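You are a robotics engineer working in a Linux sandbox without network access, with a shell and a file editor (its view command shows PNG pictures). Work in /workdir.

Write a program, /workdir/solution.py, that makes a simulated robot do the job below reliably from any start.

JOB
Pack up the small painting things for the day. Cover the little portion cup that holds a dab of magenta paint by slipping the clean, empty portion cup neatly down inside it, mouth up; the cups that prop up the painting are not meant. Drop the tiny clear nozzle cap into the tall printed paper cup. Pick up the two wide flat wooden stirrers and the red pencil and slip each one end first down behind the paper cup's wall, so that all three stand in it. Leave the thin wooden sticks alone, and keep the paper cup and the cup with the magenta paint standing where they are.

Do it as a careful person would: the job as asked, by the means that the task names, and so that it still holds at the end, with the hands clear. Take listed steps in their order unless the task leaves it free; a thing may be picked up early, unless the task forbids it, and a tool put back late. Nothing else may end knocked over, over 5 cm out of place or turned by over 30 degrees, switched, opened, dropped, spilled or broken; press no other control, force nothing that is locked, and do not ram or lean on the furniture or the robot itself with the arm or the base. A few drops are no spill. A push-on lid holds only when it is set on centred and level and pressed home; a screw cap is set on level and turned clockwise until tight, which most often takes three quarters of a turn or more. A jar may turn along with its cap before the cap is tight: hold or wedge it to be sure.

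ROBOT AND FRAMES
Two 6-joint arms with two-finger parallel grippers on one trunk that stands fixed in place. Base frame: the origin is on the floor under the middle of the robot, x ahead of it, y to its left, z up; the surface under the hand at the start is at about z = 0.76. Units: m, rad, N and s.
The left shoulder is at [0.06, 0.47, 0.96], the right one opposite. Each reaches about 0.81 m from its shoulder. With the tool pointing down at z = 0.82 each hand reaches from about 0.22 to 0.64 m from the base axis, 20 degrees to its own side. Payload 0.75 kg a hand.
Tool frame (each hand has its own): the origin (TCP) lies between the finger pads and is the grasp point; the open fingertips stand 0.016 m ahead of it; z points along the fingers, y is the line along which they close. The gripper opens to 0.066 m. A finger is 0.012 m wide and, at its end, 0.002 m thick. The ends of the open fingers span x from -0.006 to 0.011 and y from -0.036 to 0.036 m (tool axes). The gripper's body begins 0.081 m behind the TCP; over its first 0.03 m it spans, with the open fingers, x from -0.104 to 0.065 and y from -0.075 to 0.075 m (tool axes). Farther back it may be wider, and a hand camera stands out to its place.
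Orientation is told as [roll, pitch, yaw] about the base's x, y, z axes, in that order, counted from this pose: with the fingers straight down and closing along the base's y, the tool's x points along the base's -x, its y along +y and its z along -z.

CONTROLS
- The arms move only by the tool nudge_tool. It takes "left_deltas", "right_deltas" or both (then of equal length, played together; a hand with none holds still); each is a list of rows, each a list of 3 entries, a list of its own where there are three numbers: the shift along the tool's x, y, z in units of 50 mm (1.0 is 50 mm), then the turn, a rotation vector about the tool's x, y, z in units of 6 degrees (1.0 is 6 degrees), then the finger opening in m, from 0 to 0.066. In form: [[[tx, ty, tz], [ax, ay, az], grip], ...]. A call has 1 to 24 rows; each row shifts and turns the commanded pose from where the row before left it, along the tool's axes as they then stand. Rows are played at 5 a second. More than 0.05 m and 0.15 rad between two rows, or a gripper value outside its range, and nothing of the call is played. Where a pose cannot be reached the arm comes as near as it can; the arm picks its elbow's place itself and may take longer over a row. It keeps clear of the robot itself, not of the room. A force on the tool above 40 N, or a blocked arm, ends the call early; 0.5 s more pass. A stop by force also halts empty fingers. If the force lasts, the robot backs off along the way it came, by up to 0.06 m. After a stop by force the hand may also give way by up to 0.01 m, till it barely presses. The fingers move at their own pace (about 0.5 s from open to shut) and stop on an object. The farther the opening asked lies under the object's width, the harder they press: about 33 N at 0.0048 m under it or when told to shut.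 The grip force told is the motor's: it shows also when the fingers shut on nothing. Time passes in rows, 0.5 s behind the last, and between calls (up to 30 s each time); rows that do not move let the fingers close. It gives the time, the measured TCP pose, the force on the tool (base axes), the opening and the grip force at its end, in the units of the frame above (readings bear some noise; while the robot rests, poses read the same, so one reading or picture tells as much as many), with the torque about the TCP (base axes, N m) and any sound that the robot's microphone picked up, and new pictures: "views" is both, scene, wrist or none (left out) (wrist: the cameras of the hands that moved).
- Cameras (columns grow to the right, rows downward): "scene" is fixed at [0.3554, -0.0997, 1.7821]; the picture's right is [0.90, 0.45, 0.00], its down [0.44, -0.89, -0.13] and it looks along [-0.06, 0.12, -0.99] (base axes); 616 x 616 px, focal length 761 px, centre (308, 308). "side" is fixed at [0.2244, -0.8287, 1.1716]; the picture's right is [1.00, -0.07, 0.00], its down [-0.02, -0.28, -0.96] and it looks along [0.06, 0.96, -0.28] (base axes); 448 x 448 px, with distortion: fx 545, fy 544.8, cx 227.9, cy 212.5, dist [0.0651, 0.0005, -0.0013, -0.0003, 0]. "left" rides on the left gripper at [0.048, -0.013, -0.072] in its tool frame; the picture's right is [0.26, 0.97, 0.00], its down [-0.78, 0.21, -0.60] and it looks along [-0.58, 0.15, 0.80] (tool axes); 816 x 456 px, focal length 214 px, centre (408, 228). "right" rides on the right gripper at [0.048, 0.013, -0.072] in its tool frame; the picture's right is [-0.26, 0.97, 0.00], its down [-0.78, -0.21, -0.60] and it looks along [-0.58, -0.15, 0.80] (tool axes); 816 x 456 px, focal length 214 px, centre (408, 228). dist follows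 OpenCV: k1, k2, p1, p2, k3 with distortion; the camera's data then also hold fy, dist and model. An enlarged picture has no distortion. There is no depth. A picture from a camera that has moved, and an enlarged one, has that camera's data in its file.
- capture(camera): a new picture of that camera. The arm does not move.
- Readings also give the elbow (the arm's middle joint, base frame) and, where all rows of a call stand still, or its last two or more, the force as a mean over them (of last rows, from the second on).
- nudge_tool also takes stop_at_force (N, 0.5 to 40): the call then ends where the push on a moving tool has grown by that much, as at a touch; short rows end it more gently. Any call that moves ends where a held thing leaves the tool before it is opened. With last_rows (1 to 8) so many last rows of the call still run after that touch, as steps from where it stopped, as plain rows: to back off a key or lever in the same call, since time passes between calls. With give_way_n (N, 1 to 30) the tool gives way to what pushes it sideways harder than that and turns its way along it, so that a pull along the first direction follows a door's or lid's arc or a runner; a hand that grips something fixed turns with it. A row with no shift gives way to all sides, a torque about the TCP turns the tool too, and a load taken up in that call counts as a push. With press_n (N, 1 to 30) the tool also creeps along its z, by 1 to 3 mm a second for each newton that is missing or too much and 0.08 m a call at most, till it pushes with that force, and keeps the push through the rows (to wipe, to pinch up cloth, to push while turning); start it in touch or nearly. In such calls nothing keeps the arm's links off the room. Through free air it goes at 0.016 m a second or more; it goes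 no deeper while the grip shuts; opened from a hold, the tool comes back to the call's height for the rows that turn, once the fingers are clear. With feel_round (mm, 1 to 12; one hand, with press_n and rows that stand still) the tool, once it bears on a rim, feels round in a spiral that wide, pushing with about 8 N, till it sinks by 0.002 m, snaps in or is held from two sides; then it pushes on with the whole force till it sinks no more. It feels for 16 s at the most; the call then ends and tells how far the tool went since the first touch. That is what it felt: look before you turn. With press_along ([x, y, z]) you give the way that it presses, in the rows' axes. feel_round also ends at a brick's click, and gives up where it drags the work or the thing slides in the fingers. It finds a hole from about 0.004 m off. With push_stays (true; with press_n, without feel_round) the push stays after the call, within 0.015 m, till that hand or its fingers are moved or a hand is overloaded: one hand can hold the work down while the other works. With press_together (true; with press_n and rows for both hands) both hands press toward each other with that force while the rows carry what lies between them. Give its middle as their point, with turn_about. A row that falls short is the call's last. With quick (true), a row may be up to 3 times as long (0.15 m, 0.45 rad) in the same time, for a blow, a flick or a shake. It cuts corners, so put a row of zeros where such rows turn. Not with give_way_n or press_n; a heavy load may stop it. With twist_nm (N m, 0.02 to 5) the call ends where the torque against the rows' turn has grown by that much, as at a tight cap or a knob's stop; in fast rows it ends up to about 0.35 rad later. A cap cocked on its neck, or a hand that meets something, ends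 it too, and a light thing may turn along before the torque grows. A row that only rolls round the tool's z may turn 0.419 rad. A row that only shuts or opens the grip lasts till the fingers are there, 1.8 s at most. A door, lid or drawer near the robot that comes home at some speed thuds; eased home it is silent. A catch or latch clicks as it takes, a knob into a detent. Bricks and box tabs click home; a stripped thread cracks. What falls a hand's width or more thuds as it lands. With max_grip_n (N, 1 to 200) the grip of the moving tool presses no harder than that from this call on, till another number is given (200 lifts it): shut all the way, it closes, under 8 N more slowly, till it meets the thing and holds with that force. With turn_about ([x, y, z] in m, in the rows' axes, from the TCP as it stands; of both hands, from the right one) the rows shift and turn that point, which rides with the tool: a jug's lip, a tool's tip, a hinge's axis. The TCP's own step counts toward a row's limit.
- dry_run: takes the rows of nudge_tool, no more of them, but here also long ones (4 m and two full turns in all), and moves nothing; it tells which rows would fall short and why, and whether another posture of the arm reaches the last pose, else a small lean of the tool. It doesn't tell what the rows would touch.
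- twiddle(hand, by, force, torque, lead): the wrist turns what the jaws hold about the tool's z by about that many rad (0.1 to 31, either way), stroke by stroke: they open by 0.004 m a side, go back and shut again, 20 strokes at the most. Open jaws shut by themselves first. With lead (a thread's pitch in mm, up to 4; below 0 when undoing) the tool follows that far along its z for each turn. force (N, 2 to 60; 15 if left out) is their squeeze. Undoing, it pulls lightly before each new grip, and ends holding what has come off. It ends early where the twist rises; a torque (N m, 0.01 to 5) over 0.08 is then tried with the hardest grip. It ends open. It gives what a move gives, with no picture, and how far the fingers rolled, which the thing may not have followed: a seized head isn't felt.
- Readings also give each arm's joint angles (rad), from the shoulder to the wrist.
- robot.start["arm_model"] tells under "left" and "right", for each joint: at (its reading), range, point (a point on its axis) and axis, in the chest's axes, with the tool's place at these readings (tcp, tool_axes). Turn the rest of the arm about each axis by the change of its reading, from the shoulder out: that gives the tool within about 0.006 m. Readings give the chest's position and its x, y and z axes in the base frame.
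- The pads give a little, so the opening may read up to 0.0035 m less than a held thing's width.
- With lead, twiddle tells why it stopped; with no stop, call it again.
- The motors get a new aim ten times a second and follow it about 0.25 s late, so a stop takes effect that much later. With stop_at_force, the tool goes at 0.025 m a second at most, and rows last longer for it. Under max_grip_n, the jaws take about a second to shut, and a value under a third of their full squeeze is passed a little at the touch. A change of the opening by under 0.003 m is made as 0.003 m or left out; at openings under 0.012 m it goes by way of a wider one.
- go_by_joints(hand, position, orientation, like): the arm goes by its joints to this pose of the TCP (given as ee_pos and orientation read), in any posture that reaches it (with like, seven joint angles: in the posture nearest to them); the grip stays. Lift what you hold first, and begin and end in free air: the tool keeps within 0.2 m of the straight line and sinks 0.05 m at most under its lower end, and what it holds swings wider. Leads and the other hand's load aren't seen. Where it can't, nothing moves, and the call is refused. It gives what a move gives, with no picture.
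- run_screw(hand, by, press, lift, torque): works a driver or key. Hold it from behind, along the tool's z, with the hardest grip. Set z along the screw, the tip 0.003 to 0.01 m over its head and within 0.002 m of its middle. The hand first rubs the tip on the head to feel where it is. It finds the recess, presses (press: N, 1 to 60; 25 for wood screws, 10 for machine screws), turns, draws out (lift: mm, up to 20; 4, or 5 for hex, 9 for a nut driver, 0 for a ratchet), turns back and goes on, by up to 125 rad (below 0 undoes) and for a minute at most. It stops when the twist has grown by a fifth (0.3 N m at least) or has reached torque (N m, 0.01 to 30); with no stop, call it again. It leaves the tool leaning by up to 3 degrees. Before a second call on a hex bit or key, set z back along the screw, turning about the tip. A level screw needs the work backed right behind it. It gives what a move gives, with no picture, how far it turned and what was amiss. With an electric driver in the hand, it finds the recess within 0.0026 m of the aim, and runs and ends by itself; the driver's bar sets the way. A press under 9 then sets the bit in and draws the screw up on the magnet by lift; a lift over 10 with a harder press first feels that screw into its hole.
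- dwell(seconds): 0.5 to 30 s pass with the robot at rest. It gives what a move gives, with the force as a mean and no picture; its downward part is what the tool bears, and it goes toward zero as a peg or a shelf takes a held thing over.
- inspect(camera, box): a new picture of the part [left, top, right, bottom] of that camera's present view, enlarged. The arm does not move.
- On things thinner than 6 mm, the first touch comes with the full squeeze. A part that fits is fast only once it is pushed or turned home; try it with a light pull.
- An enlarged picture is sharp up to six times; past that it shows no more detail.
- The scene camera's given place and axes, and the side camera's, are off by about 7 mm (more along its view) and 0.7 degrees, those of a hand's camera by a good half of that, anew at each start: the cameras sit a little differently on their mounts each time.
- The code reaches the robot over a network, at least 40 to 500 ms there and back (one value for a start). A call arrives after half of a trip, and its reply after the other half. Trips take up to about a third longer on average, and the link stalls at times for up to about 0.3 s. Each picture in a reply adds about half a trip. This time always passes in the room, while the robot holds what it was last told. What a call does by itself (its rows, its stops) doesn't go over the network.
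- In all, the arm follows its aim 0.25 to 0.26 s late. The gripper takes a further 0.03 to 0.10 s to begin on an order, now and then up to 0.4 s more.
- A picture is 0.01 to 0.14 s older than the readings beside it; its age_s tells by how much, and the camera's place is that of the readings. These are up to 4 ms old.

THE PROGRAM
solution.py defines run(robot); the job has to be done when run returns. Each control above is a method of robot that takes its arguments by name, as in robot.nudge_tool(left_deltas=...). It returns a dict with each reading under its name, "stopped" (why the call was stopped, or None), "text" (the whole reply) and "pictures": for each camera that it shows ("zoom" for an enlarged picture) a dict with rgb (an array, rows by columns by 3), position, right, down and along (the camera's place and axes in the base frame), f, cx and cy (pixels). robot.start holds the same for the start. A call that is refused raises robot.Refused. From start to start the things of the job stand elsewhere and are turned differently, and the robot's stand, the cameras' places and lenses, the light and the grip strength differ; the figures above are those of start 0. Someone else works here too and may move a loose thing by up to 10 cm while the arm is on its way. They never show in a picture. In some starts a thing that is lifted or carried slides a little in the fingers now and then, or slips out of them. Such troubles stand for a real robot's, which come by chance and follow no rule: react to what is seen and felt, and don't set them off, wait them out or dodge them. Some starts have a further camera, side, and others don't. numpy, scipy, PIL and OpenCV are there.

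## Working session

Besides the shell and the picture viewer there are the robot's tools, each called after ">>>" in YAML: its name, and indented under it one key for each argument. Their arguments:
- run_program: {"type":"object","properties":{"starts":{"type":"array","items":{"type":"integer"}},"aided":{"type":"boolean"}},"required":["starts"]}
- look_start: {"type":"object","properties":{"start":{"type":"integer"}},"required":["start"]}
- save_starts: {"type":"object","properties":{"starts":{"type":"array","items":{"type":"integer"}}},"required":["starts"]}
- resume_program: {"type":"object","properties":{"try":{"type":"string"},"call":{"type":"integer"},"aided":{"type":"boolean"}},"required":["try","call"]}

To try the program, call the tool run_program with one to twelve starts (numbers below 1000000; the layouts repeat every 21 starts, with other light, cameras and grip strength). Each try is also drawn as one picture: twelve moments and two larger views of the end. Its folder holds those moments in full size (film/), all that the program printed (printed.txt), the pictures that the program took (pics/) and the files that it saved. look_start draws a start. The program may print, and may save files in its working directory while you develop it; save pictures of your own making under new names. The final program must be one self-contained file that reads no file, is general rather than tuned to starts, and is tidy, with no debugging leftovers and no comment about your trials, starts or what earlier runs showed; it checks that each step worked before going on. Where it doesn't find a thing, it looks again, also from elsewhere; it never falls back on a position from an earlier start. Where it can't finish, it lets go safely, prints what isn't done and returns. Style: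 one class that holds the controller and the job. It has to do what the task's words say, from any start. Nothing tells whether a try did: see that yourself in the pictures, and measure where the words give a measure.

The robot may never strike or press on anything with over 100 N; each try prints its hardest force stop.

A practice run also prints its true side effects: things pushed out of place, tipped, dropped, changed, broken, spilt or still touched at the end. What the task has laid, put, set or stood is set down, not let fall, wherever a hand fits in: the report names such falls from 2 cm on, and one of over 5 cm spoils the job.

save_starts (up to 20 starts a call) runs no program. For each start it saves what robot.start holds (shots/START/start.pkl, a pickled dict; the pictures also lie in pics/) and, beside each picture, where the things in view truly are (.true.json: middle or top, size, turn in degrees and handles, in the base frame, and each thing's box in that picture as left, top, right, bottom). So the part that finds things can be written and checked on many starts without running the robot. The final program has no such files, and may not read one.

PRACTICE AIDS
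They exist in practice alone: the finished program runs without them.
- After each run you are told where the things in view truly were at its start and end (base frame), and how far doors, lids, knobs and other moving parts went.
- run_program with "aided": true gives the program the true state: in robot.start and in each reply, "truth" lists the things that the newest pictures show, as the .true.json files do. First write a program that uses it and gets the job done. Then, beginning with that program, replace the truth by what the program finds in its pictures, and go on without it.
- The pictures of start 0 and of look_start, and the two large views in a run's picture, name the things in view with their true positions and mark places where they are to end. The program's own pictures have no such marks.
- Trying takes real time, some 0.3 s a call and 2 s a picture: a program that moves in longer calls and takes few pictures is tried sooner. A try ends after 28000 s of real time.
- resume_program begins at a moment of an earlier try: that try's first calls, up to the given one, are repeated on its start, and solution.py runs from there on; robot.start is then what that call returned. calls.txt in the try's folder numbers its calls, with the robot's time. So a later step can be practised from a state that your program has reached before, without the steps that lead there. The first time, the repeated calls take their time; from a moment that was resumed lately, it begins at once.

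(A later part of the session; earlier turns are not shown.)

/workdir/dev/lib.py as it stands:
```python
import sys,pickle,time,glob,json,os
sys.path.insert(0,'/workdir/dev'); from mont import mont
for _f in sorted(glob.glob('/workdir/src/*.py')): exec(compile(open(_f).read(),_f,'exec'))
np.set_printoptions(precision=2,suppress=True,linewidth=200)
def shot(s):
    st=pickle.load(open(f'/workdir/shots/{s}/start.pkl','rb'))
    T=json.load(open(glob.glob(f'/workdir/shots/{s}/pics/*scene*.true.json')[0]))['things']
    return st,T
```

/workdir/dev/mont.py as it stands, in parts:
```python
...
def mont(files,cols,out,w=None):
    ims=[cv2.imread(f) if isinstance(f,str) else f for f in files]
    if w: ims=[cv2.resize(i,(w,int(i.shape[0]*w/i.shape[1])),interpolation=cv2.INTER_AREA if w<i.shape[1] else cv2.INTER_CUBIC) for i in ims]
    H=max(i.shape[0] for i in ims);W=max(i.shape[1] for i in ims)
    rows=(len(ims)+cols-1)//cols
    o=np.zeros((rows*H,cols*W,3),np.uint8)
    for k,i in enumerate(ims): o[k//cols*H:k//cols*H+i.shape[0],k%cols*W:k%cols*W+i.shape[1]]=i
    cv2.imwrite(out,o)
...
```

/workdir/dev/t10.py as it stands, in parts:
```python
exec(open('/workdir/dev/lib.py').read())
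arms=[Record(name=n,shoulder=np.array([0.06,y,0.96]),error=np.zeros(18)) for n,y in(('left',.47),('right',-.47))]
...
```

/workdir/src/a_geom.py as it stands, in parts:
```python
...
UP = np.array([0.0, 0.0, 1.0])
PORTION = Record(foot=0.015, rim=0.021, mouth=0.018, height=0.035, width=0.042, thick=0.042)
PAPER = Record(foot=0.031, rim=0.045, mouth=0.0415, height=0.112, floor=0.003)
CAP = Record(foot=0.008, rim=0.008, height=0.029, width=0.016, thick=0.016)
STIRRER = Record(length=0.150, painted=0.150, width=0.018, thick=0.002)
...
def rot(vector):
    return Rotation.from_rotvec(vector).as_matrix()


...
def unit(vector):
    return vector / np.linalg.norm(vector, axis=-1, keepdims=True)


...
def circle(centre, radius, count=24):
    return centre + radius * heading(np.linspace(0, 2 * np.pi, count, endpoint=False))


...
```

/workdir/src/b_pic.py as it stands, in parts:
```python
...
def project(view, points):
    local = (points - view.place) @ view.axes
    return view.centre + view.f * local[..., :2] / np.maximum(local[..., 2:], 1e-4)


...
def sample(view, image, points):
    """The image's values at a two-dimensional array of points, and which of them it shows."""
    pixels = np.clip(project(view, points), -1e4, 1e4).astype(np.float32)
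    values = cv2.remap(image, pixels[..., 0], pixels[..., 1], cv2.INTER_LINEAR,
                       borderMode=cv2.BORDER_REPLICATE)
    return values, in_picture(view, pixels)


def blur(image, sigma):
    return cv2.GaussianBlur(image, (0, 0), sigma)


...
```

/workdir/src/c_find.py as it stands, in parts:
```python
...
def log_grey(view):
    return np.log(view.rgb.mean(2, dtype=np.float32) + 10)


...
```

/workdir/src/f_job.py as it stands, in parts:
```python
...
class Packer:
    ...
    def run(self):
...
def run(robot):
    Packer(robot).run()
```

```bash
cd /workdir; grep -v -e settle -e learn runs/011_start8/out.txt | cut -c1-200 | sed -n '1,4p;22,62p'; echo; grep -v -e settle -e learn runs/011_start6/out.txt | cut -c1-170 | grep -B9 -A2 STOP
```

```text
[4] survey 46 [('paper cup', [466, -52]), ('cup with the paint', [331, 66]), ('clean cup', [456, 45]), ('nozzle cap', [318, -151]), ('stirrer', [387, 126]), ('stirrer', [445, 195])] 3.7
[34] survey 46 [('paper cup', [470, -57]), ('cup with the paint', [332, 60]), ('clean cup', [459, 39]), ('nozzle cap', [321, -160]), ('stirrer', [388, 120]), ('stirrer', [447, 190])] 3.4
[34] left cam [-3.23  2.59  6.54] off [ 0.18 -0.04  0.06 -0.45  0.17 -2.42 -0.14 -0.04 -0.  ] [-0.05 -0.15  0.08  0.2  -0.16 -0.01] [ 0.    0.32 -0.1 ]
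[34] right cam [ 5.71 -2.47  0.11] off [ 0.04  0.37 -0.45 -0.19  0.45 -1.19 -0.25 -0.02  0.  ] [-0.24  0.55 -0.38 -0.16 -0.34  0.09] [ 0.1  -0.12 -0.05]
[93] find_again stirrer 0.619 [[0.6 0.4] [0.6 0.4]]
[95] find_again stirrer 0.552 [[ 0.2  -0.33] [ 0.2  -0.41]]
[103] touch0 [ 0.26 -0.3   0.5 ]
[104] touch [ 0.46 -0.49  0.5 ]
[106] taken left [449.76 119.14 776.4 ] w 17.2 F [-9.7  8.2  2.7] 16.2
[109] lifted left [447.82 120.51 860.13] w 17.2 F [-0.1  0.8 -8.6] 15.9
[110] way -0.393 [80.  6.] [ 2.43 13.79 11.  ] [ 0.98 -0.17 -0.  ]
[112] over left [ 458.72  -30.77 1021.05] w 17.2 F [-0.2  2.5  3.9] 15.8
[115] in left [460.16 -30.89 913.83] w 17.2 F [-6.9 14.8  9.9] 15.9
[117] released left [460.26 -30.89 913.82] w 33.1 F [-1.6  4.7  0. ] 0.1
[124] survey 42 [('paper cup', [469, -58]), ('cup with the paint', [333, 61]), ('clean cup', [328, 66]), ('stirrer', [448, 190]), ('stirrer', [474, -31])] 2.3
[124] plan -0.693 left 0 1 0.0
[128] find_again stirrer 0.621 [[ 0.28  0.27] [ 0.09 -0.43]]
[130] find_again stirrer 0.565 [[ 0.19 -0.06] [ 0.2  -0.01]]
[136] touch0 [0.09 0.33 0.55]
[137] touch [0.19 0.23 0.45]
[139] taken left [506.2  177.83 776.45] w 17.2 F [-6.1  6.3  8.6] 16.1
[142] STOPPED 6right_gripper_force: 0.1right_joint angles: [0.257, -0.538, 0.0, 2.11, 0.0, 1.578, 0.257]right_elbow: [-0.039, -0.496, 1.2479]left joints allow a turn about the tool's z of: [3.316, -2.
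[149] survey 47 [('paper cup', [469, -59]), ('cup with the paint', [333, 61]), ('clean cup', [328, 66]), ('stirrer', [447, 194]), ('stirrer', [474, -31])] 2.7
[149] Traceback (most recent call last):  File "solution.py", line 1301, in run    try: d.run()         ~~~~~^^  File "solution.py", line 1240, in run    self.stand_stick([s for s in self.lying if s.s

[80] over right [ 420.95 -104.4   908.93] w 14.6 F [-15.9 -15.6  -2.8] 3.8
[82] in right [ 421.37 -103.27  855.69] w 14.6 F [4.  3.6 5.7] 4.5
[89] survey 47 [('paper cup', [414, -105]), ('cup with the paint', [329, 7]), ('clean cup', [325, 8]), ('stirrer', [422, 138]), ('stirrer', [382, 72]), ('pencil', [459, -
[89] plan -0.16 left 1 1 0.209
[93] find_again stirrer 0.856 [[-0.18  0.41] [-0.18  0.41]]
[95] find_again stirrer 0.72 [[-0.22 -0.4 ] [-0.22 -0.4 ]]
[98] touch0 [1.48 0.18 0.01]
[99] touch [ 1.48  0.09 -0.09]
[101] taken left [360.82 142.24 776.35] w 17.2 F [-3.2  4.9  5. ] 16.6
[104] STOPPED ight_gripper_force: 0.2right_joint angles: [0.257, -0.539, 0.0, 2.11, 0.0, 1.578, 0.251]right_elbow: [-0.0392, -0.4961, 1.248]left joints allow a turn about
[111] survey 50 [('paper cup', [414, -105]), ('cup with the paint', [329, 7]), ('clean cup', [324, 8]), ('stirrer', [402, 142]), ('stirrer', [382, 72]), ('pencil', [459, 
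[111] plan -0.149 left 0 1 0.209
```

```bash
cd /workdir; python3 - <<'E'
import sys,pickle,cv2,numpy as np
sys.path.insert(0,'/workdir/dev'); from mont import mont
ims=[]
def get(run,ns):
    L=pickle.load(open(f'/workdir/runs/{run}/log.pkl','rb'))
    for kind,n,name,kw,r in L:
        if kind=='call' and n in ns:
            for p in r.get('pictures',{}).values():
                im=p['rgb'][...,::-1].copy(); cv2.putText(im,f'{run[-2:]} {n}',(5,30),0,1,(0,255,0),2); ims.append(im)
            if name=='nudge_tool': print(run,n,r['stopped'],r['left_ee_pos'],r['left_width'],r['left_gripper_force'])
get('011_start8',[107,110,116,118,140,141,142]); get('011_start6',[102,103,104])
mont(ims,3,'dev/v.png',480)
ims=[]; get('011_start8',[3,124]); mont(ims,2,'dev/v2.png')
E
```

```text
011_start8 141 None [0.5051, 0.1766, 0.7925] 0.0172 15.8
011_start8 142 stopped in row 5 (left hand): the held thing left the tool; the commanded pose is now the measured one [0.5044, 0.1769, 0.8246] 0.0 2.5
011_start6 103 None [0.3629, 0.1321, 0.7972] 0.0172 16.6
011_start6 104 stopped in row 9 (left hand): the held thing left the tool; the commanded pose is now the measured one [0.3622, 0.133, 0.8665] 0.0 0.2
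```

View /workdir/dev/v.png

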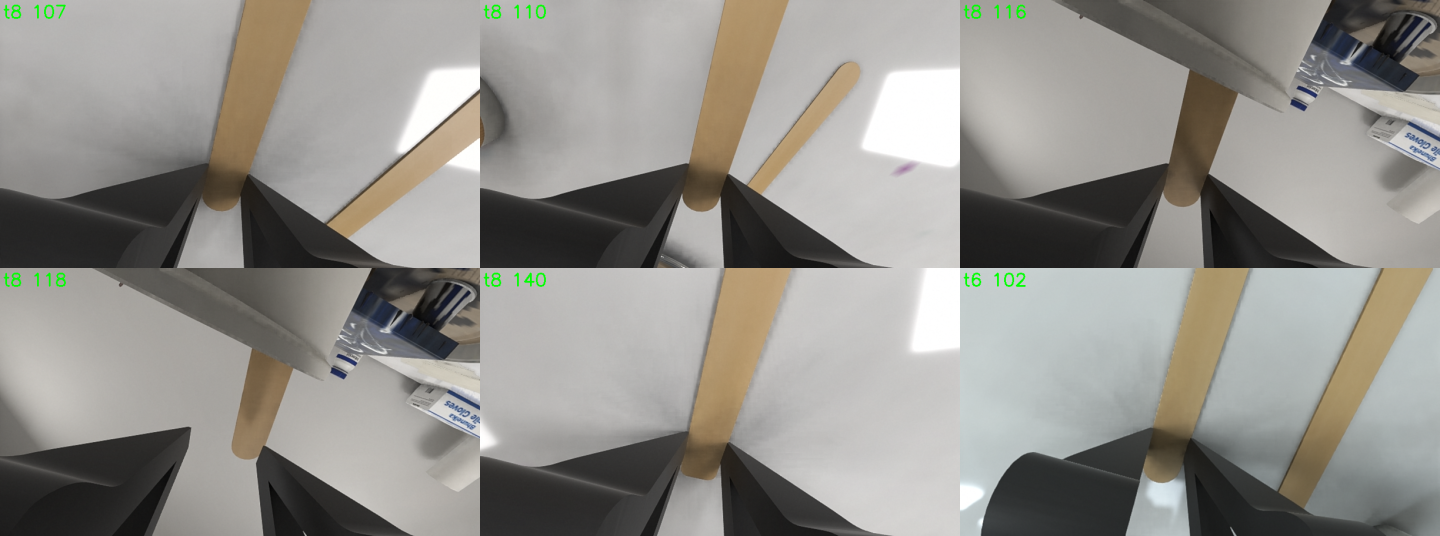

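View /workdir/dev/v2.png

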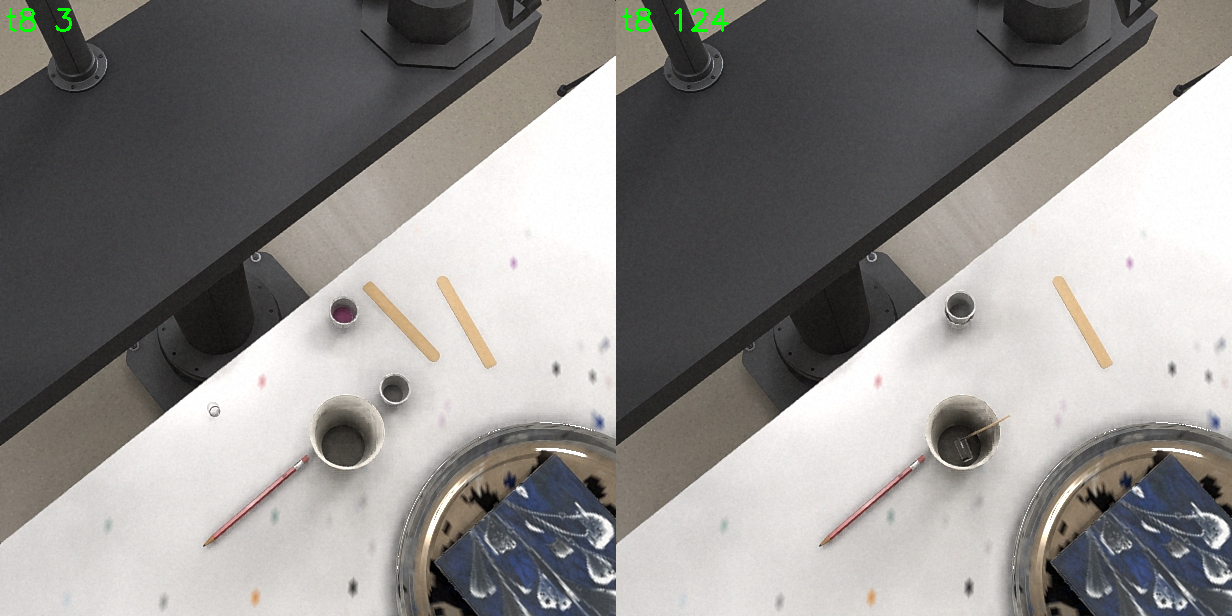

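```bash
cd /workdir; cat > dev/inhand.py <<'E'
exec(open('/workdir/dev/lib.py').read())
for run in sys.argv[1:]:
  for d in sorted(glob.glob(f'/workdir/runs/{run}*')):
    L=pickle.load(open(d+'/log.pkl','rb')); truth=None; o=''
    for kind,n,name,kw,r in L:
        if kind=='call' and r.get('truth'): truth=r['truth']
        if kind=='trace' and r['load'] is not None:
            mid=r['place']+r['axes']@r['load'].mean(0); t=min(truth,key=lambda t:np.linalg.norm(t['centre']-mid))
            e=(t['centre']-mid)@r['axes']*1e3; w=r['axes']@unit(r['load'][1]-r['load'][0])
            if name=='taken': o+='\n   '+t['name'][-7:]; e0=e; o+=str(e.round().astype(int))
            else: o+=f' {name[:4]}{(e-e0).round().astype(int)}'.replace('[ ','[').replace('  ',' ')+(f"t{t['tilt']}" if 'cup' in t['name'] else '')
    print(d[-12:],o)
E
python3 dev/inhand.py 011; cat runs/011_start*/out.txt | grep settle | python3 -c "
import sys,re,numpy as np
A=np.array([[float(x) for x in re.findall(r'-?\d+\.?\d*',l)] for l in sys.stdin]); print(len(A),'before rms',A[:,1:4].std(0).round(2),'rounds',np.bincount(A[:,4].astype(int)),'after',A[:,5:8].std(0).round(2),abs(A[:,5:8]).max(0),A[:,8:].std(0).round(2))"; cat runs/011_start*/out.txt | grep -e 'touch0' -e 'touch ' | cut -d' ' -f2- | tr '\n' ' ' | tr -s ' '
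```

```text
s/011_start1 
   zle cap[ 0 -1  0] over[-3 4 2] in[-2 5 1]
   stirrer[-3 -2 -1] lift[0 1 0] over[5 3 -4] in[5 3 -5]
   stirrer[-2 -5  0] lift[0 0 0] over[4 3 -4] in[3 3 -5]
   pencil[-3  3  0] lift[-1 0 0] over[1 -8 -1] in[1 -8 -1]
s/011_start2 
   ion cup[-6 -1  1] lift[0 0 -1]t0 besi[1 0 0]t0 lowe[1 -1 -1]t0 lowe[1 -1 -1]t0
   zle cap[0 5 0] over[-2 1 2] in[-3 0 1]
   stirrer[-1  4  0] lift[0 0 0] over[1 -6 -2] in[0 -6 -4]
   stirrer[ 0 -2  0] lift[0 0 1] over[-1 -1 -1] in[-2 -1 -1]
   pencil[2 5 0] lift[1 0 0] over[3 -6 -3] in[3 -9 -5]
s/011_start3 
   ion cup[-2 -1  0] lift[-1 0 0]t0 besi[1 0 0]t0 lowe[0 -1 0]t0 lowe[-3 0 -2]t10
   zle cap[ 2 -1 -1] over[0 1 1] in[-1 1 1]
   stirrer[ 1  2 -1] lift[0 -1 0] over[0 1 0] in[0 0 1]
   stirrer[ 1 -1  0] lift[0 0 -1] over[-1 -1 0] in[0 -1 0]
   pencil[-3  0  0] lift[1 0 0] over[1 2 -1] in[1 2 0]
s/011_start4 
   ion cup[-5 -1  1] lift[0 1 0]t0 besi[0 1 0]t1 lowe[0 1 -1]t1 lowe[0 1 0]t0
   zle cap[4 0 0] over[-1 0 0] in[-1 0 0]
   stirrer[-4  1 -1] lift[1 0 0] over[4 4 2] in[4 4 -2]
   stirrer[5 3 1] lift[0 -1 0] over[-4 1 0] in[-5 1 -2]
   pencil[ 6 -2  0] lift[1 1 -1] over[2 4 2] in[3 5 3]
s/011_start6 
   ion cup[-6  5  2] lift[0 -1 0]t0 besi[2 1 0]t1 lowe[1 0 0]t1 lowe[2 0 0]t0
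   zle cap[6 3 0] over[0 0 1] in[0 0 1]
   stirrer[8 2 2]
   stirrer[-8 -1 -2] lift[0 -1 1] over[9 9 7] in[7 8 11]
   pencil[ 2 -5  0] lift[0 1 1] over[3 -1 -2] in[4 2 -3]
s/011_start8 
   ion cup[-2  1  1] lift[0 1 0]t0 besi[0 0 -2]t2 lowe[0 0 -3]t2 lowe[0 0 -3]t2
   zle cap[ 1  0 -1] over[0 0 0] in[0 0 1]
   stirrer[ 0 -1  0] lift[0 0 2] over[2 0 4] in[1 -1 -2]
   stirrer[1 4 0]
108 before rms [0.92 0.93 1.22] rounds [73 15  6  3  1 10] after [0.66 0.65 0.98] [1.96 1.62 2.76] [0.25 0.22 0.19]
touch0 [-0.24 -0.28 0.64] touch [-0.15 -0.5 0.64] touch0 [0.45 0.03 0.07] touch [ 0.55 -0.06 0.08] touch0 [2.02 0.5 1.68] touch [2.52 1. 0.58] touch [3. 1.42 0.56] touch0 [-0.68 0.71 0.48] touch [-0.5 0.81 0.48] touch0 [-0.87 0.52 0.43] touch [-0.77 0.52 0.33] touch0 [-0.28 -0.11 0.37] touch [-0.16 -0.02 -0.13] touch0 [ 0.21 -0.13 0.49] touch [ 0.31 -0.43 0.4 ] touch0 [-0.55 -0.85 1.56] touch [-0.45 -0.84 1.16] touch0 [-0.08 -1.34 0.58] touch [ 0.02 -1.16 0.56] touch0 [ 1.02 -0.14 -0.02] touch [ 1.11 -0.14 -0.03] touch0 [-0.8 -0.08 0.28] touch [-0.59 -0.08 0.18] touch0 [-0.63 -0.11 -0.17] touch [-0.63 -0.01 -0.27] touch0 [1.48 0.18 0.01] touch [ 1.48 0.09 -0.09] touch0 [-0.22 1.29 0. ] touch [-0.23 1.28 -0.12] touch0 [ 0.02 -0.67 1.12] touch [ 0.11 -0.67 -0.28] touch [ 0.21 -0.57 -0.38] touch0 [ 0.26 -0.3 0.5 ] touch [ 0.46 -0.49 0.5 ] touch0 [0.09 0.33 0.55] touch [0.19 0.23 0.45] 
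```

```bash
cd /workdir; cat > dev/traces.py <<'E'
import sys,pickle,cv2,numpy as np
sys.path.insert(0,'/workdir/dev'); from mont import mont
# usage: traces.py cols width run:lo-hi ...
ims=[]
for a in sys.argv[3:]:
    run,rg=a.split(':'); lo,hi=map(int,rg.split('-'))
    for kind,n,name,kw,r in pickle.load(open(f'/workdir/runs/{run}/log.pkl','rb')):
        if kind=='call' and lo<=n<=hi:
            for p in r.get('pictures',{}).values():
                im=p['rgb'][...,::-1].copy(); cv2.putText(im,f'{run[9:]}:{n}',(5,30),0,1,(0,255,0),2); ims.append(im)
mont(ims,int(sys.argv[1]),'/workdir/dev/v.png',int(sys.argv[2]) or None)
E
sed -n 9,24p runs/011_start3/out.txt | cut -c1-150; python3 dev/traces.py 3 500 011_start3:44-66
```

```text
[41]   settle [ 0.5  -1.08  1.54] 0 [ 0.5  -1.08  1.54] [-0.18 -0.22 -0.42]
[42] find_again clean cup 0.984 [[-0.34  0.65] [-0.34  0.65]]
[43]   settle [-0.61 -0.21  0.84] 0 [-0.61 -0.21  0.84] [ 0.02 -0.07  0.09]
[44] taken left [498.27  51.19 796.49] w 39.8 F [-16.7  17.2   1.5] 2.3
[46] lifted left [497.73  51.4  841.14] w 39.8 F [ 2.4 -2.4 -7.6] 2.6
[48]   settle [-0.77 -0.91 -0.64] 0 [-0.77 -0.91 -0.64] [ 0.04 -0.14 -0.05]
[49] find_again cup with the paint 0.92 [[-1.25  0.56] [-1.25  0.56]]
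[49] beside left [442.37  41.8  842.84] w 39.8 F [-0.5  1.2  5.2] 2.6
[53]   settle [-1.08  0.39 -2.86] 2 [-0.4  -0.22  0.23] [ 0.2  -0.04  0.14]
[53] lower left [426.17  55.89 836.71] w 39.8 F [ 0.   0.6 -7.9] 2.2
[55]   settle [0.79 0.23 1.08] 0 [0.79 0.23 1.08] [-0.22 -0.16 -0.13]
[55] lower left [427.36  56.34 822.06] w 38.6 F [-1.3  2.   5.3] 4.3
[57] released left [427.47  56.44 821.96] w 54.6 F [-0.6 -1.  -0.3] 0.1
[64] survey 19 [('paper cup', [520, -61]), ('cup with the paint', [428, 56]), ('clean cup', [425, 53]), ('nozzle cap', [374, -11]), ('stirrer', [434, 
[67] learn [6, 11, 12, 13, 17, 9, 12, 16, 13, 13, 4, 8] median 0.501 1.0 scene [-0.9  -2.12  5.18 -4.42 -4.33 -3.72]
[68] find_again nozzle cap 0.785 [[1.14 0.07] [1.14 0.07]]
```

View /workdir/dev/v.png

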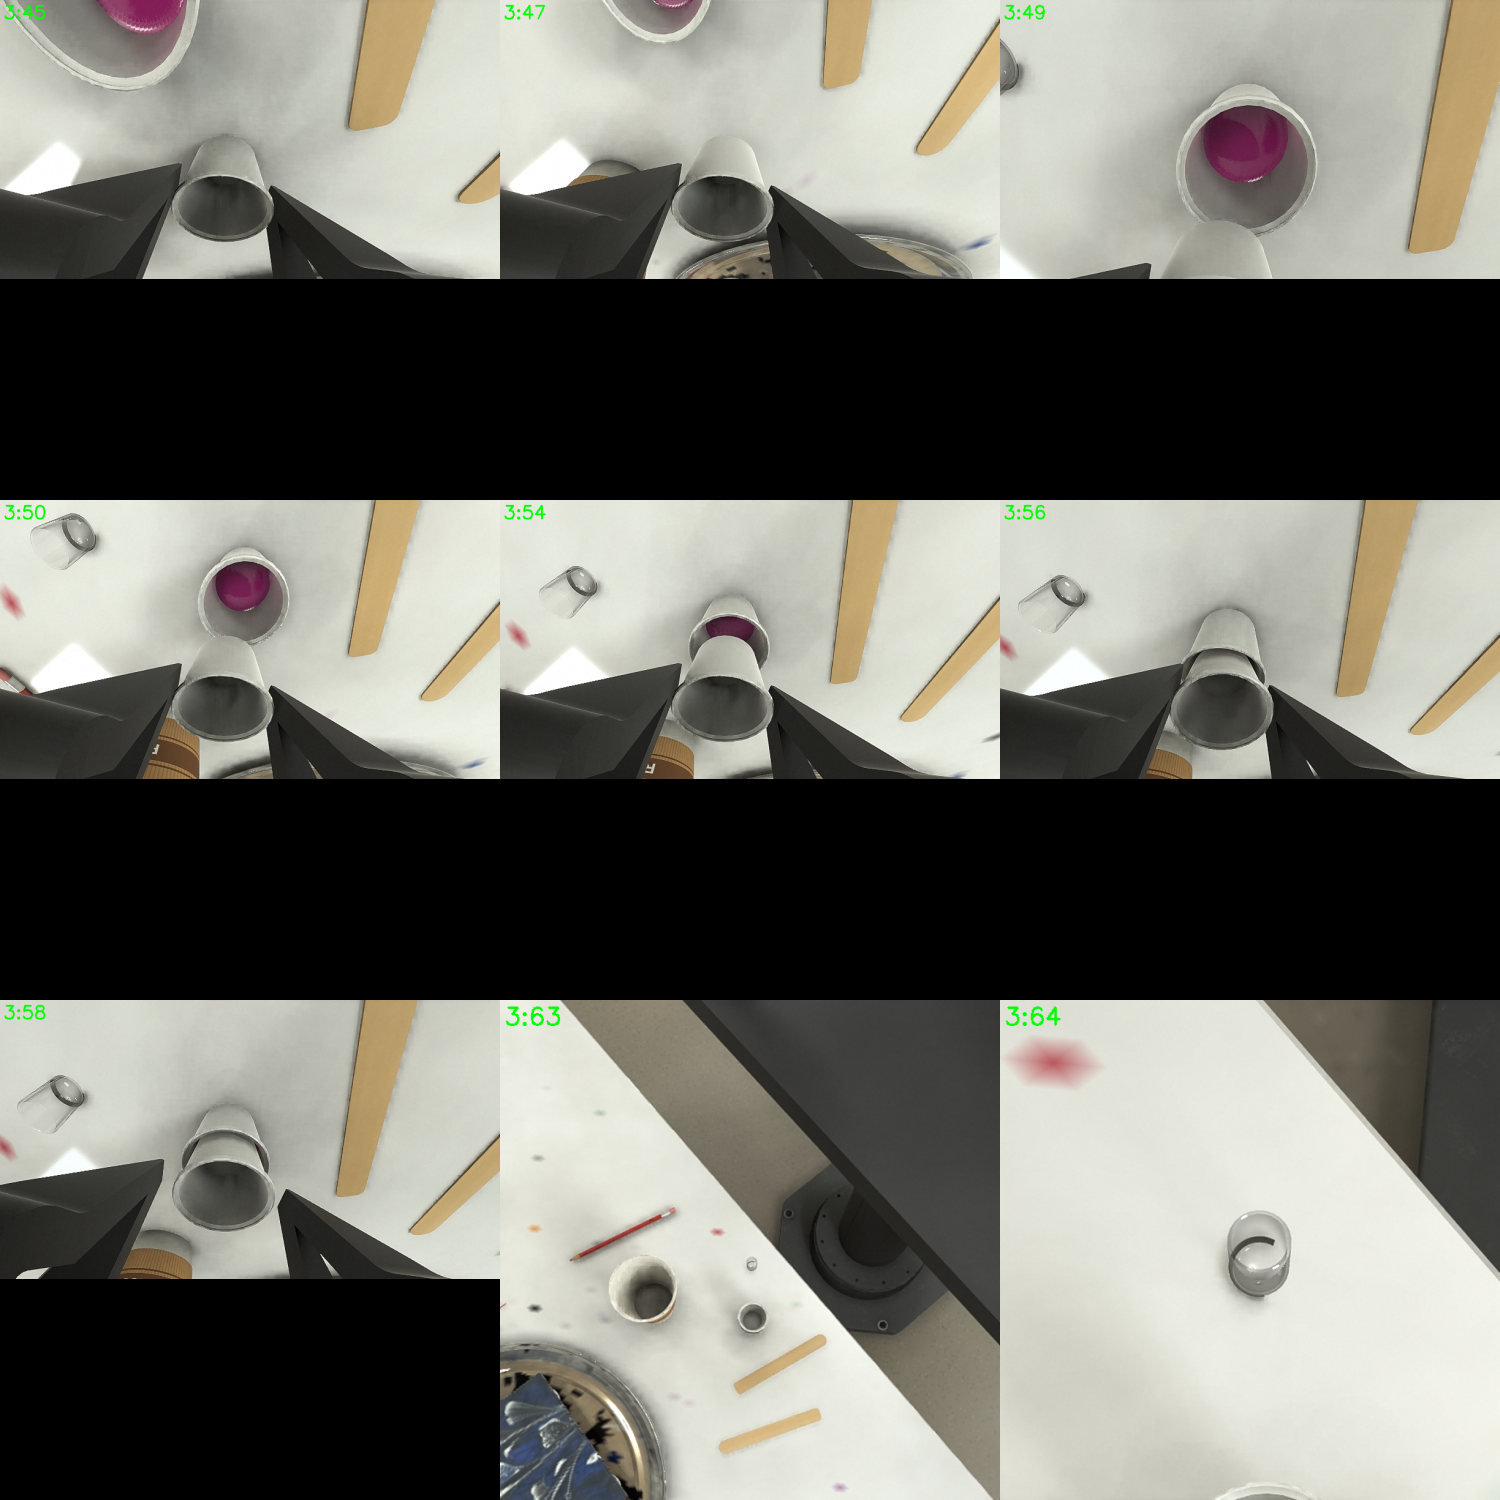

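```bash
cd /workdir; cat >> src/c_find.py <<'E'
def search(score, middle, spread, count=1500):
    """The values that score best, by rounds of random draws that close in on them.

    score(draws, stage) rates many draws at once; stage runs from 0, lenient, to 2, exact.
    """
    random = np.random.default_rng(0)
    middle, cover = np.array(middle, float), np.diag(np.square(spread))
    for stage, number in ((0, 6), (0, 1), (0, 1), (1, 1), (1, 1), (1, 1), (2, 1), (2, 1), (2, 1)):
        draws = random.multivariate_normal(middle, cover, number * count)
        draws[0] = middle
        best = draws[np.argsort(score(draws, stage))[::-1][:25]]
        best = best[np.linalg.norm((best - best[0]) / spread, axis=1) < 1.0]
        middle = best.mean(0)
        cover = (best - middle).T @ (best - middle) / len(best) + cover / 8
    return middle, float(score(middle[None], 2)[0])


def contour(eye, shape, ends):
    """Points on the edges of a round thing in each of many poses, their directions and weights."""
    foot, top = ends[:, :1], ends[:, 1:]
    axis = unit(top - foot)
    side = unit(np.cross(axis, eye - foot))
    front = np.cross(side, axis)
    angles = np.linspace(0, 2 * np.pi, 28, endpoint=False)[:, None]
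    out, round_ = np.cos(angles) * front + np.sin(angles) * side, np.cos(angles) * side - np.sin(angles) * front
    shares, signs = np.tile(np.linspace(0.08, 0.92, 8), 2)[:, None], np.repeat([-1, 1], 8)[:, None]
    flank = foot + shares * (top - foot) + signs * (shape.foot + shares * (shape.wall - shape.foot)) * side
    facing = ((eye - foot - shape.foot * out) * out).sum(-1) > 0
    from_top = ((eye - top) * axis).sum(-1) > 0
    oblique = np.minimum(4 * np.linalg.norm(np.cross(axis, unit(eye - foot)), axis=-1) ** 2, 1)
    weights = [np.where(from_top | (shape is CAP), 1.0, facing), np.where(from_top & (shape is not CAP), facing, 1.0),
               oblique * np.ones(16)]
    return (np.concatenate([top + shape.mouth * out, foot + shape.foot * out, flank], 1),
            np.concatenate([round_, round_, np.broadcast_to(axis, flank.shape)], 1),
            np.concatenate([np.broadcast_to(w, (len(ends), n)) for w, n in zip(weights, (28, 28, 16))], 1))


def outline_scorer(view, shape, near, faint=0.02):
    """A function that rates poses of a round thing, given by its ends, by the picture's edges."""
    scale = view.f * 0.001 / ((near - view.place) @ view.axes[:, 2])
    grey = blur(log_grey(view), max(0.15 * scale, 0.7))
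    slope = (cv2.Sobel(grey, -1, 1, 0) + 1j * cv2.Sobel(grey, -1, 0, 1)) / 8 * scale
    field = (slope / np.hypot(abs(slope), faint)) ** 2
    field = np.dstack([field.real, field.imag]).astype(np.float32)
    fields = [blur(field, spread * scale) for spread in (0.9, 0.4, 0.15)]

    def score(ends, stage):
        points, ways, weights = contour(view.place, shape, ends)
        values, seen = sample(view, fields[stage], points)
        way = (project(view, points + 0.0002 * ways) - project(view, points)) @ [1, 1j]
        fits = -((values @ [1, -1j]) * (way / (abs(way) + 1e-9)) ** 2).real
        return (fits * seen * weights).sum(1) / weights.sum(1)
    return score


def fit_held_cup(view, place, axes, ends):
    """The ends of the held cup in the tool's frame, found near these, and how well it shows."""
    scorer = outline_scorer(view, PORTION, place)

    def moved(draws):
        turns = rot(np.c_[draws[:, 3:], np.zeros(len(draws))])
        return ends[1] + draws[:, None, :3] + (ends - ends[1]) @ turns.swapaxes(1, 2)
    best, score = search(lambda draws, stage: scorer(place + moved(draws) @ axes.T, stage),
                         np.zeros(5), [0.003, 0.001, 0.003, 0.02, 0.12])
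    return moved(best[None])[0], score


E
sed -i 's/PORTION = Record(foot=0.015, rim=0.021, mouth=0.018,/PORTION = Record(foot=0.015, wall=0.0193, rim=0.021, mouth=0.018,/; s/CAP = Record(foot=0.008, rim=0.008,/CAP = Record(foot=0.008, wall=0.0078, rim=0.008, mouth=0.0077,/' src/a_geom.py
cat > dev/t11.py <<'E'
exec(open('/workdir/dev/lib.py').read())
def draw(v,shape,ends,col=(0,255,0),im=None):
    im=v.rgb[...,::-1].copy() if im is None else im; p,_,w=contour(v.place,shape,ends[None])
    for x in project(v,p[0][w[0]>0.3]): cv2.circle(im,tuple(int(round(a)) for a in x),2,col,-1)
    return im
if __name__=='__main__':
  ims=[]
  for s in (2,3,4,6,8):
    L=pickle.load(open(f'/workdir/runs/011_start{s}/log.pkl','rb')); k=0
    for kind,n,name,kw,r in L:
        if kind=='trace' and r['load'] is not None and np.linalg.norm(r['load'][1]-r['load'][0])>0.03 and n<66:
            v=Record(**kw); t0=time.time(); e,sc=fit_held_cup(v,r['place'],r['axes'],r['load']); d=(e-r['load'])*1e3
            print(s,n,name,round(sc,2),'foot',d[0],'top',d[1],'y',e[1,1].round(4),round(time.time()-t0,1)); k+=1
            if k in(1,4,5) and s in(3,8,2): 
                im=draw(v,PORTION,r['place']+e@r['axes'].T); c=project(v,r['place']).astype(int); ims.append(im[max(c[1]-190,0):c[1]+110,c[0]-150:c[0]+150])
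  mont(ims,3,'/workdir/dev/v.png',420)
E
python3 dev/t11.py
```

```text
2 44 taken 0.71 foot [-2.22 -1.18 -1.69] top [ 1.69  0.49 -2.11] y 0.0013 0.6
2 46 lifted 0.7 foot [-1.7  -0.88 -2.28] top [ 1.45 -0.01 -2.67] y 0.0008 0.5
2 50 beside 0.71 foot [-2.21 -0.67 -1.09] top [ 0.87 -0.03 -1.48] y 0.0008 0.5
2 53 lower 0.76 foot [ 7.72 -3.18 -8.51] top [ 5.11 -2.2  -7.94] y -0.0014 0.5
2 55 lower 0.78 foot [-8.8   0.08  3.87] top [-2.63 -0.23  3.36] y 0.0006 0.6
3 45 taken 0.74 foot [-1.05 -1.56 -3.39] top [ 1.02 -2.39 -3.85] y -0.0019 0.5
3 47 lifted 0.71 foot [-2.3  -0.76 -2.46] top [ 0.42 -2.17 -3.02] y -0.0017 0.5
3 50 beside 0.63 foot [-7.83  1.33  3.4 ] top [-2.84 -0.14  2.52] y 0.0003 0.5
3 54 lower 0.76 foot [-2.73 -0.25 -2.33] top [ 1.42  0.47 -3.14] y 0.0009 0.4
3 56 lower 0.79 foot [-14.35   0.08   1.31] top [-2.8  -0.39  0.31] y 0.0001 0.4
4 44 taken 0.74 foot [ 1.06 -1.09 -4.04] top [ 2.77  0.08 -4.12] y 0.0008 0.5
4 46 lifted 0.68 foot [-3.56 -0.22 -1.99] top [ 0.67 -2.01 -2.04] y -0.0013 0.5
4 49 beside 0.81 foot [-3.06  0.06  3.03] top [-0.95 -0.81  2.93] y -0.0001 0.5
4 55 lower 0.83 foot [-2.73  0.22  2.78] top [-0.93 -0.8   2.69] y -0.0001 0.5
4 58 lower 0.78 foot [-5.15  0.32  4.15] top [-1.58 -0.54  4.05] y 0.0001 0.5
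6 46 taken 0.7 foot [ 0.84 -1.9  -2.95] top [ 2.46 -2.48 -3.33] y -0.0022 0.5
6 48 lifted 0.71 foot [-0.59  0.16 -1.78] top [ 2.23  0.   -2.4 ] y 0.0003 0.4
6 51 beside 0.75 foot [-1.82  0.37  4.15] top [-0.21 -0.05  3.77] y 0.0002 0.4
6 58 lower 0.74 foot [-0.71 -0.17 -1.07] top [ 2.36  0.12 -1.73] y 0.0004 0.4
6 60 lower 0.74 foot [-0.42 -1.17 -2.77] top [ 2.29 -2.47 -3.36] y -0.0022 0.4
8 48 taken 0.7 foot [-0.16  0.74 -3.55] top [ 1.91  2.37 -3.8 ] y 0.0009 0.5
8 50 lifted 0.75 foot [-1.91  1.88 -1.89] top [ 1.05 -0.77 -2.15] y -0.0023 0.4
8 53 beside 0.7 foot [-2.4   1.3  -4.23] top [ 1.33 -0.28 -4.61] y -0.0018 0.4
8 56 lower 0.77 foot [-2.23  0.95 -4.74] top [ 1.31 -0.41 -5.12] y -0.0019 0.4
8 59 lower 0.79 foot [-3.66  0.06 -3.92] top [ 0.65 -0.14 -4.36] y -0.0016 0.4
```

View /workdir/dev/v.png

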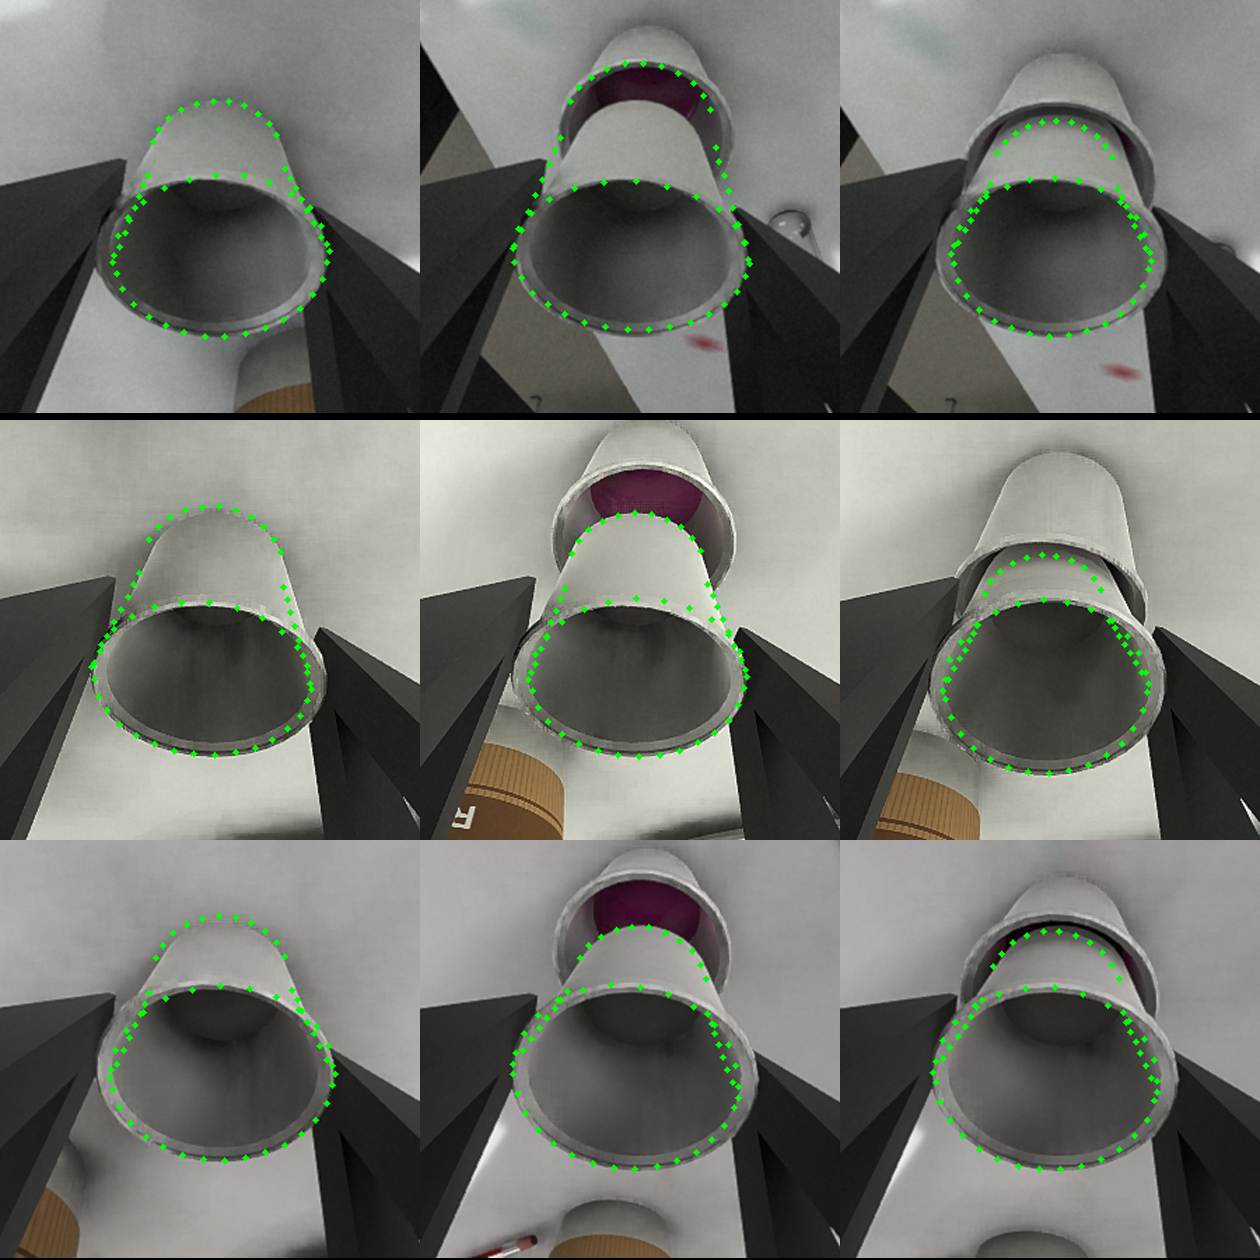

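```bash
cd /workdir; python3 - <<'E'
def sub(p,a,b,new):
    s=open(p).read(); i=s.index(a); j=s.index(b,i); open(p,'w').write(s[:i]+new+s[j:])
F='src/c_find.py'
sub(F,'    facing = ((eye','\n\ndef outline_scorer','''    rim = top - shape.bead * axis + (shape.rim - shape.bead) * out
    bead = shape.bead * unit(np.cross(round_, eye - rim))
    facing = ((eye - foot - shape.foot * out) * out).sum(-1) > 0
    from_top = ((eye - top) * axis).sum(-1) > 0
    oblique = np.minimum(4 * np.linalg.norm(np.cross(axis, unit(eye - foot)), axis=-1) ** 2, 1)
    rim_shows = np.where(from_top | (shape is CAP), 1.0, facing) * (0.5 if shape is CAP else 1)
    foot_shows = np.where(from_top & (shape is not CAP), facing * oblique, 1.0)
    return (np.concatenate([rim + bead, rim - bead, foot + shape.foot * out, flank], 1),
            np.concatenate([round_, round_, round_, np.broadcast_to(axis, flank.shape)], 1),
            np.concatenate([rim_shows, rim_shows, foot_shows, oblique * np.ones(16)], 1))
''')
E
sed -i 's/wall=0.0193, rim=0.021,/wall=0.0193, rim=0.021, bead=0.0013,/; s/wall=0.0078, rim=0.008, mouth=0.0077,/wall=0.0078, rim=0.0078, bead=0.0002,/' src/a_geom.py
cat > dev/t12.py <<'E'
src=open('/workdir/dev/t11.py').read().split("if __name__")[0]; exec(src)
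from scipy.optimize import minimize
D=[]
for s in (2,3,4,6,8):
    L=pickle.load(open(f'/workdir/runs/011_start{s}/log.pkl','rb'))
    for kind,n,name,kw,r in L:
        if kind=='trace' and name in('taken','lifted') and np.linalg.norm(r['load'][1]-r['load'][0])>0.03 and n<66:
            v=Record(**kw); D.append((outline_scorer(v,PORTION,r['place']),r['place']+r['load']@r['axes'].T,r['axes']))
sh=np.array(list(product(np.arange(-1.5,1.6,.25),np.arange(-1.5,1.6,.25),[0])))/1000
def total(x,show=False):
    PORTION.foot,PORTION.wall,PORTION.rim,PORTION.bead=x/1000; t=0
    for sc,e,R in D:
        m=sc(e+sh[:,None],2); t+=m.max()
        if show: print(round(m.max(),2),sh[m.argmax()]@R*1e3)
    return -t/len(D)
r=minimize(total,[15,19.3,21,1.3],method='Nelder-Mead',options=dict(xatol=0.02,fatol=1e-3,initial_simplex=np.array([15,19.3,20.7,1.3])+np.vstack([np.zeros(4),-0.5*np.eye(4)]))); print(r.x,r.fun); total(r.x,True)
E
python3 dev/t12.py
```

```text
[13.93 18.62 20.5   1.17] -0.6417153992641051
0.62 [-0.83 -0.96  0.15]
0.64 [-0.83 -0.95  0.14]
0.58 [-1.67 -0.51  0.43]
0.64 [-1.68 -0.51  0.42]
0.65 [-0.48 -0.57  0.04]
0.69 [-0.48 -0.58  0.04]
0.61 [ 0.57 -0.52 -0.15]
0.69 [ 0.58 -0.52 -0.15]
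0.64 [-0.76  1.31  0.13]
0.65 [-0.57  1.47  0.09]
```

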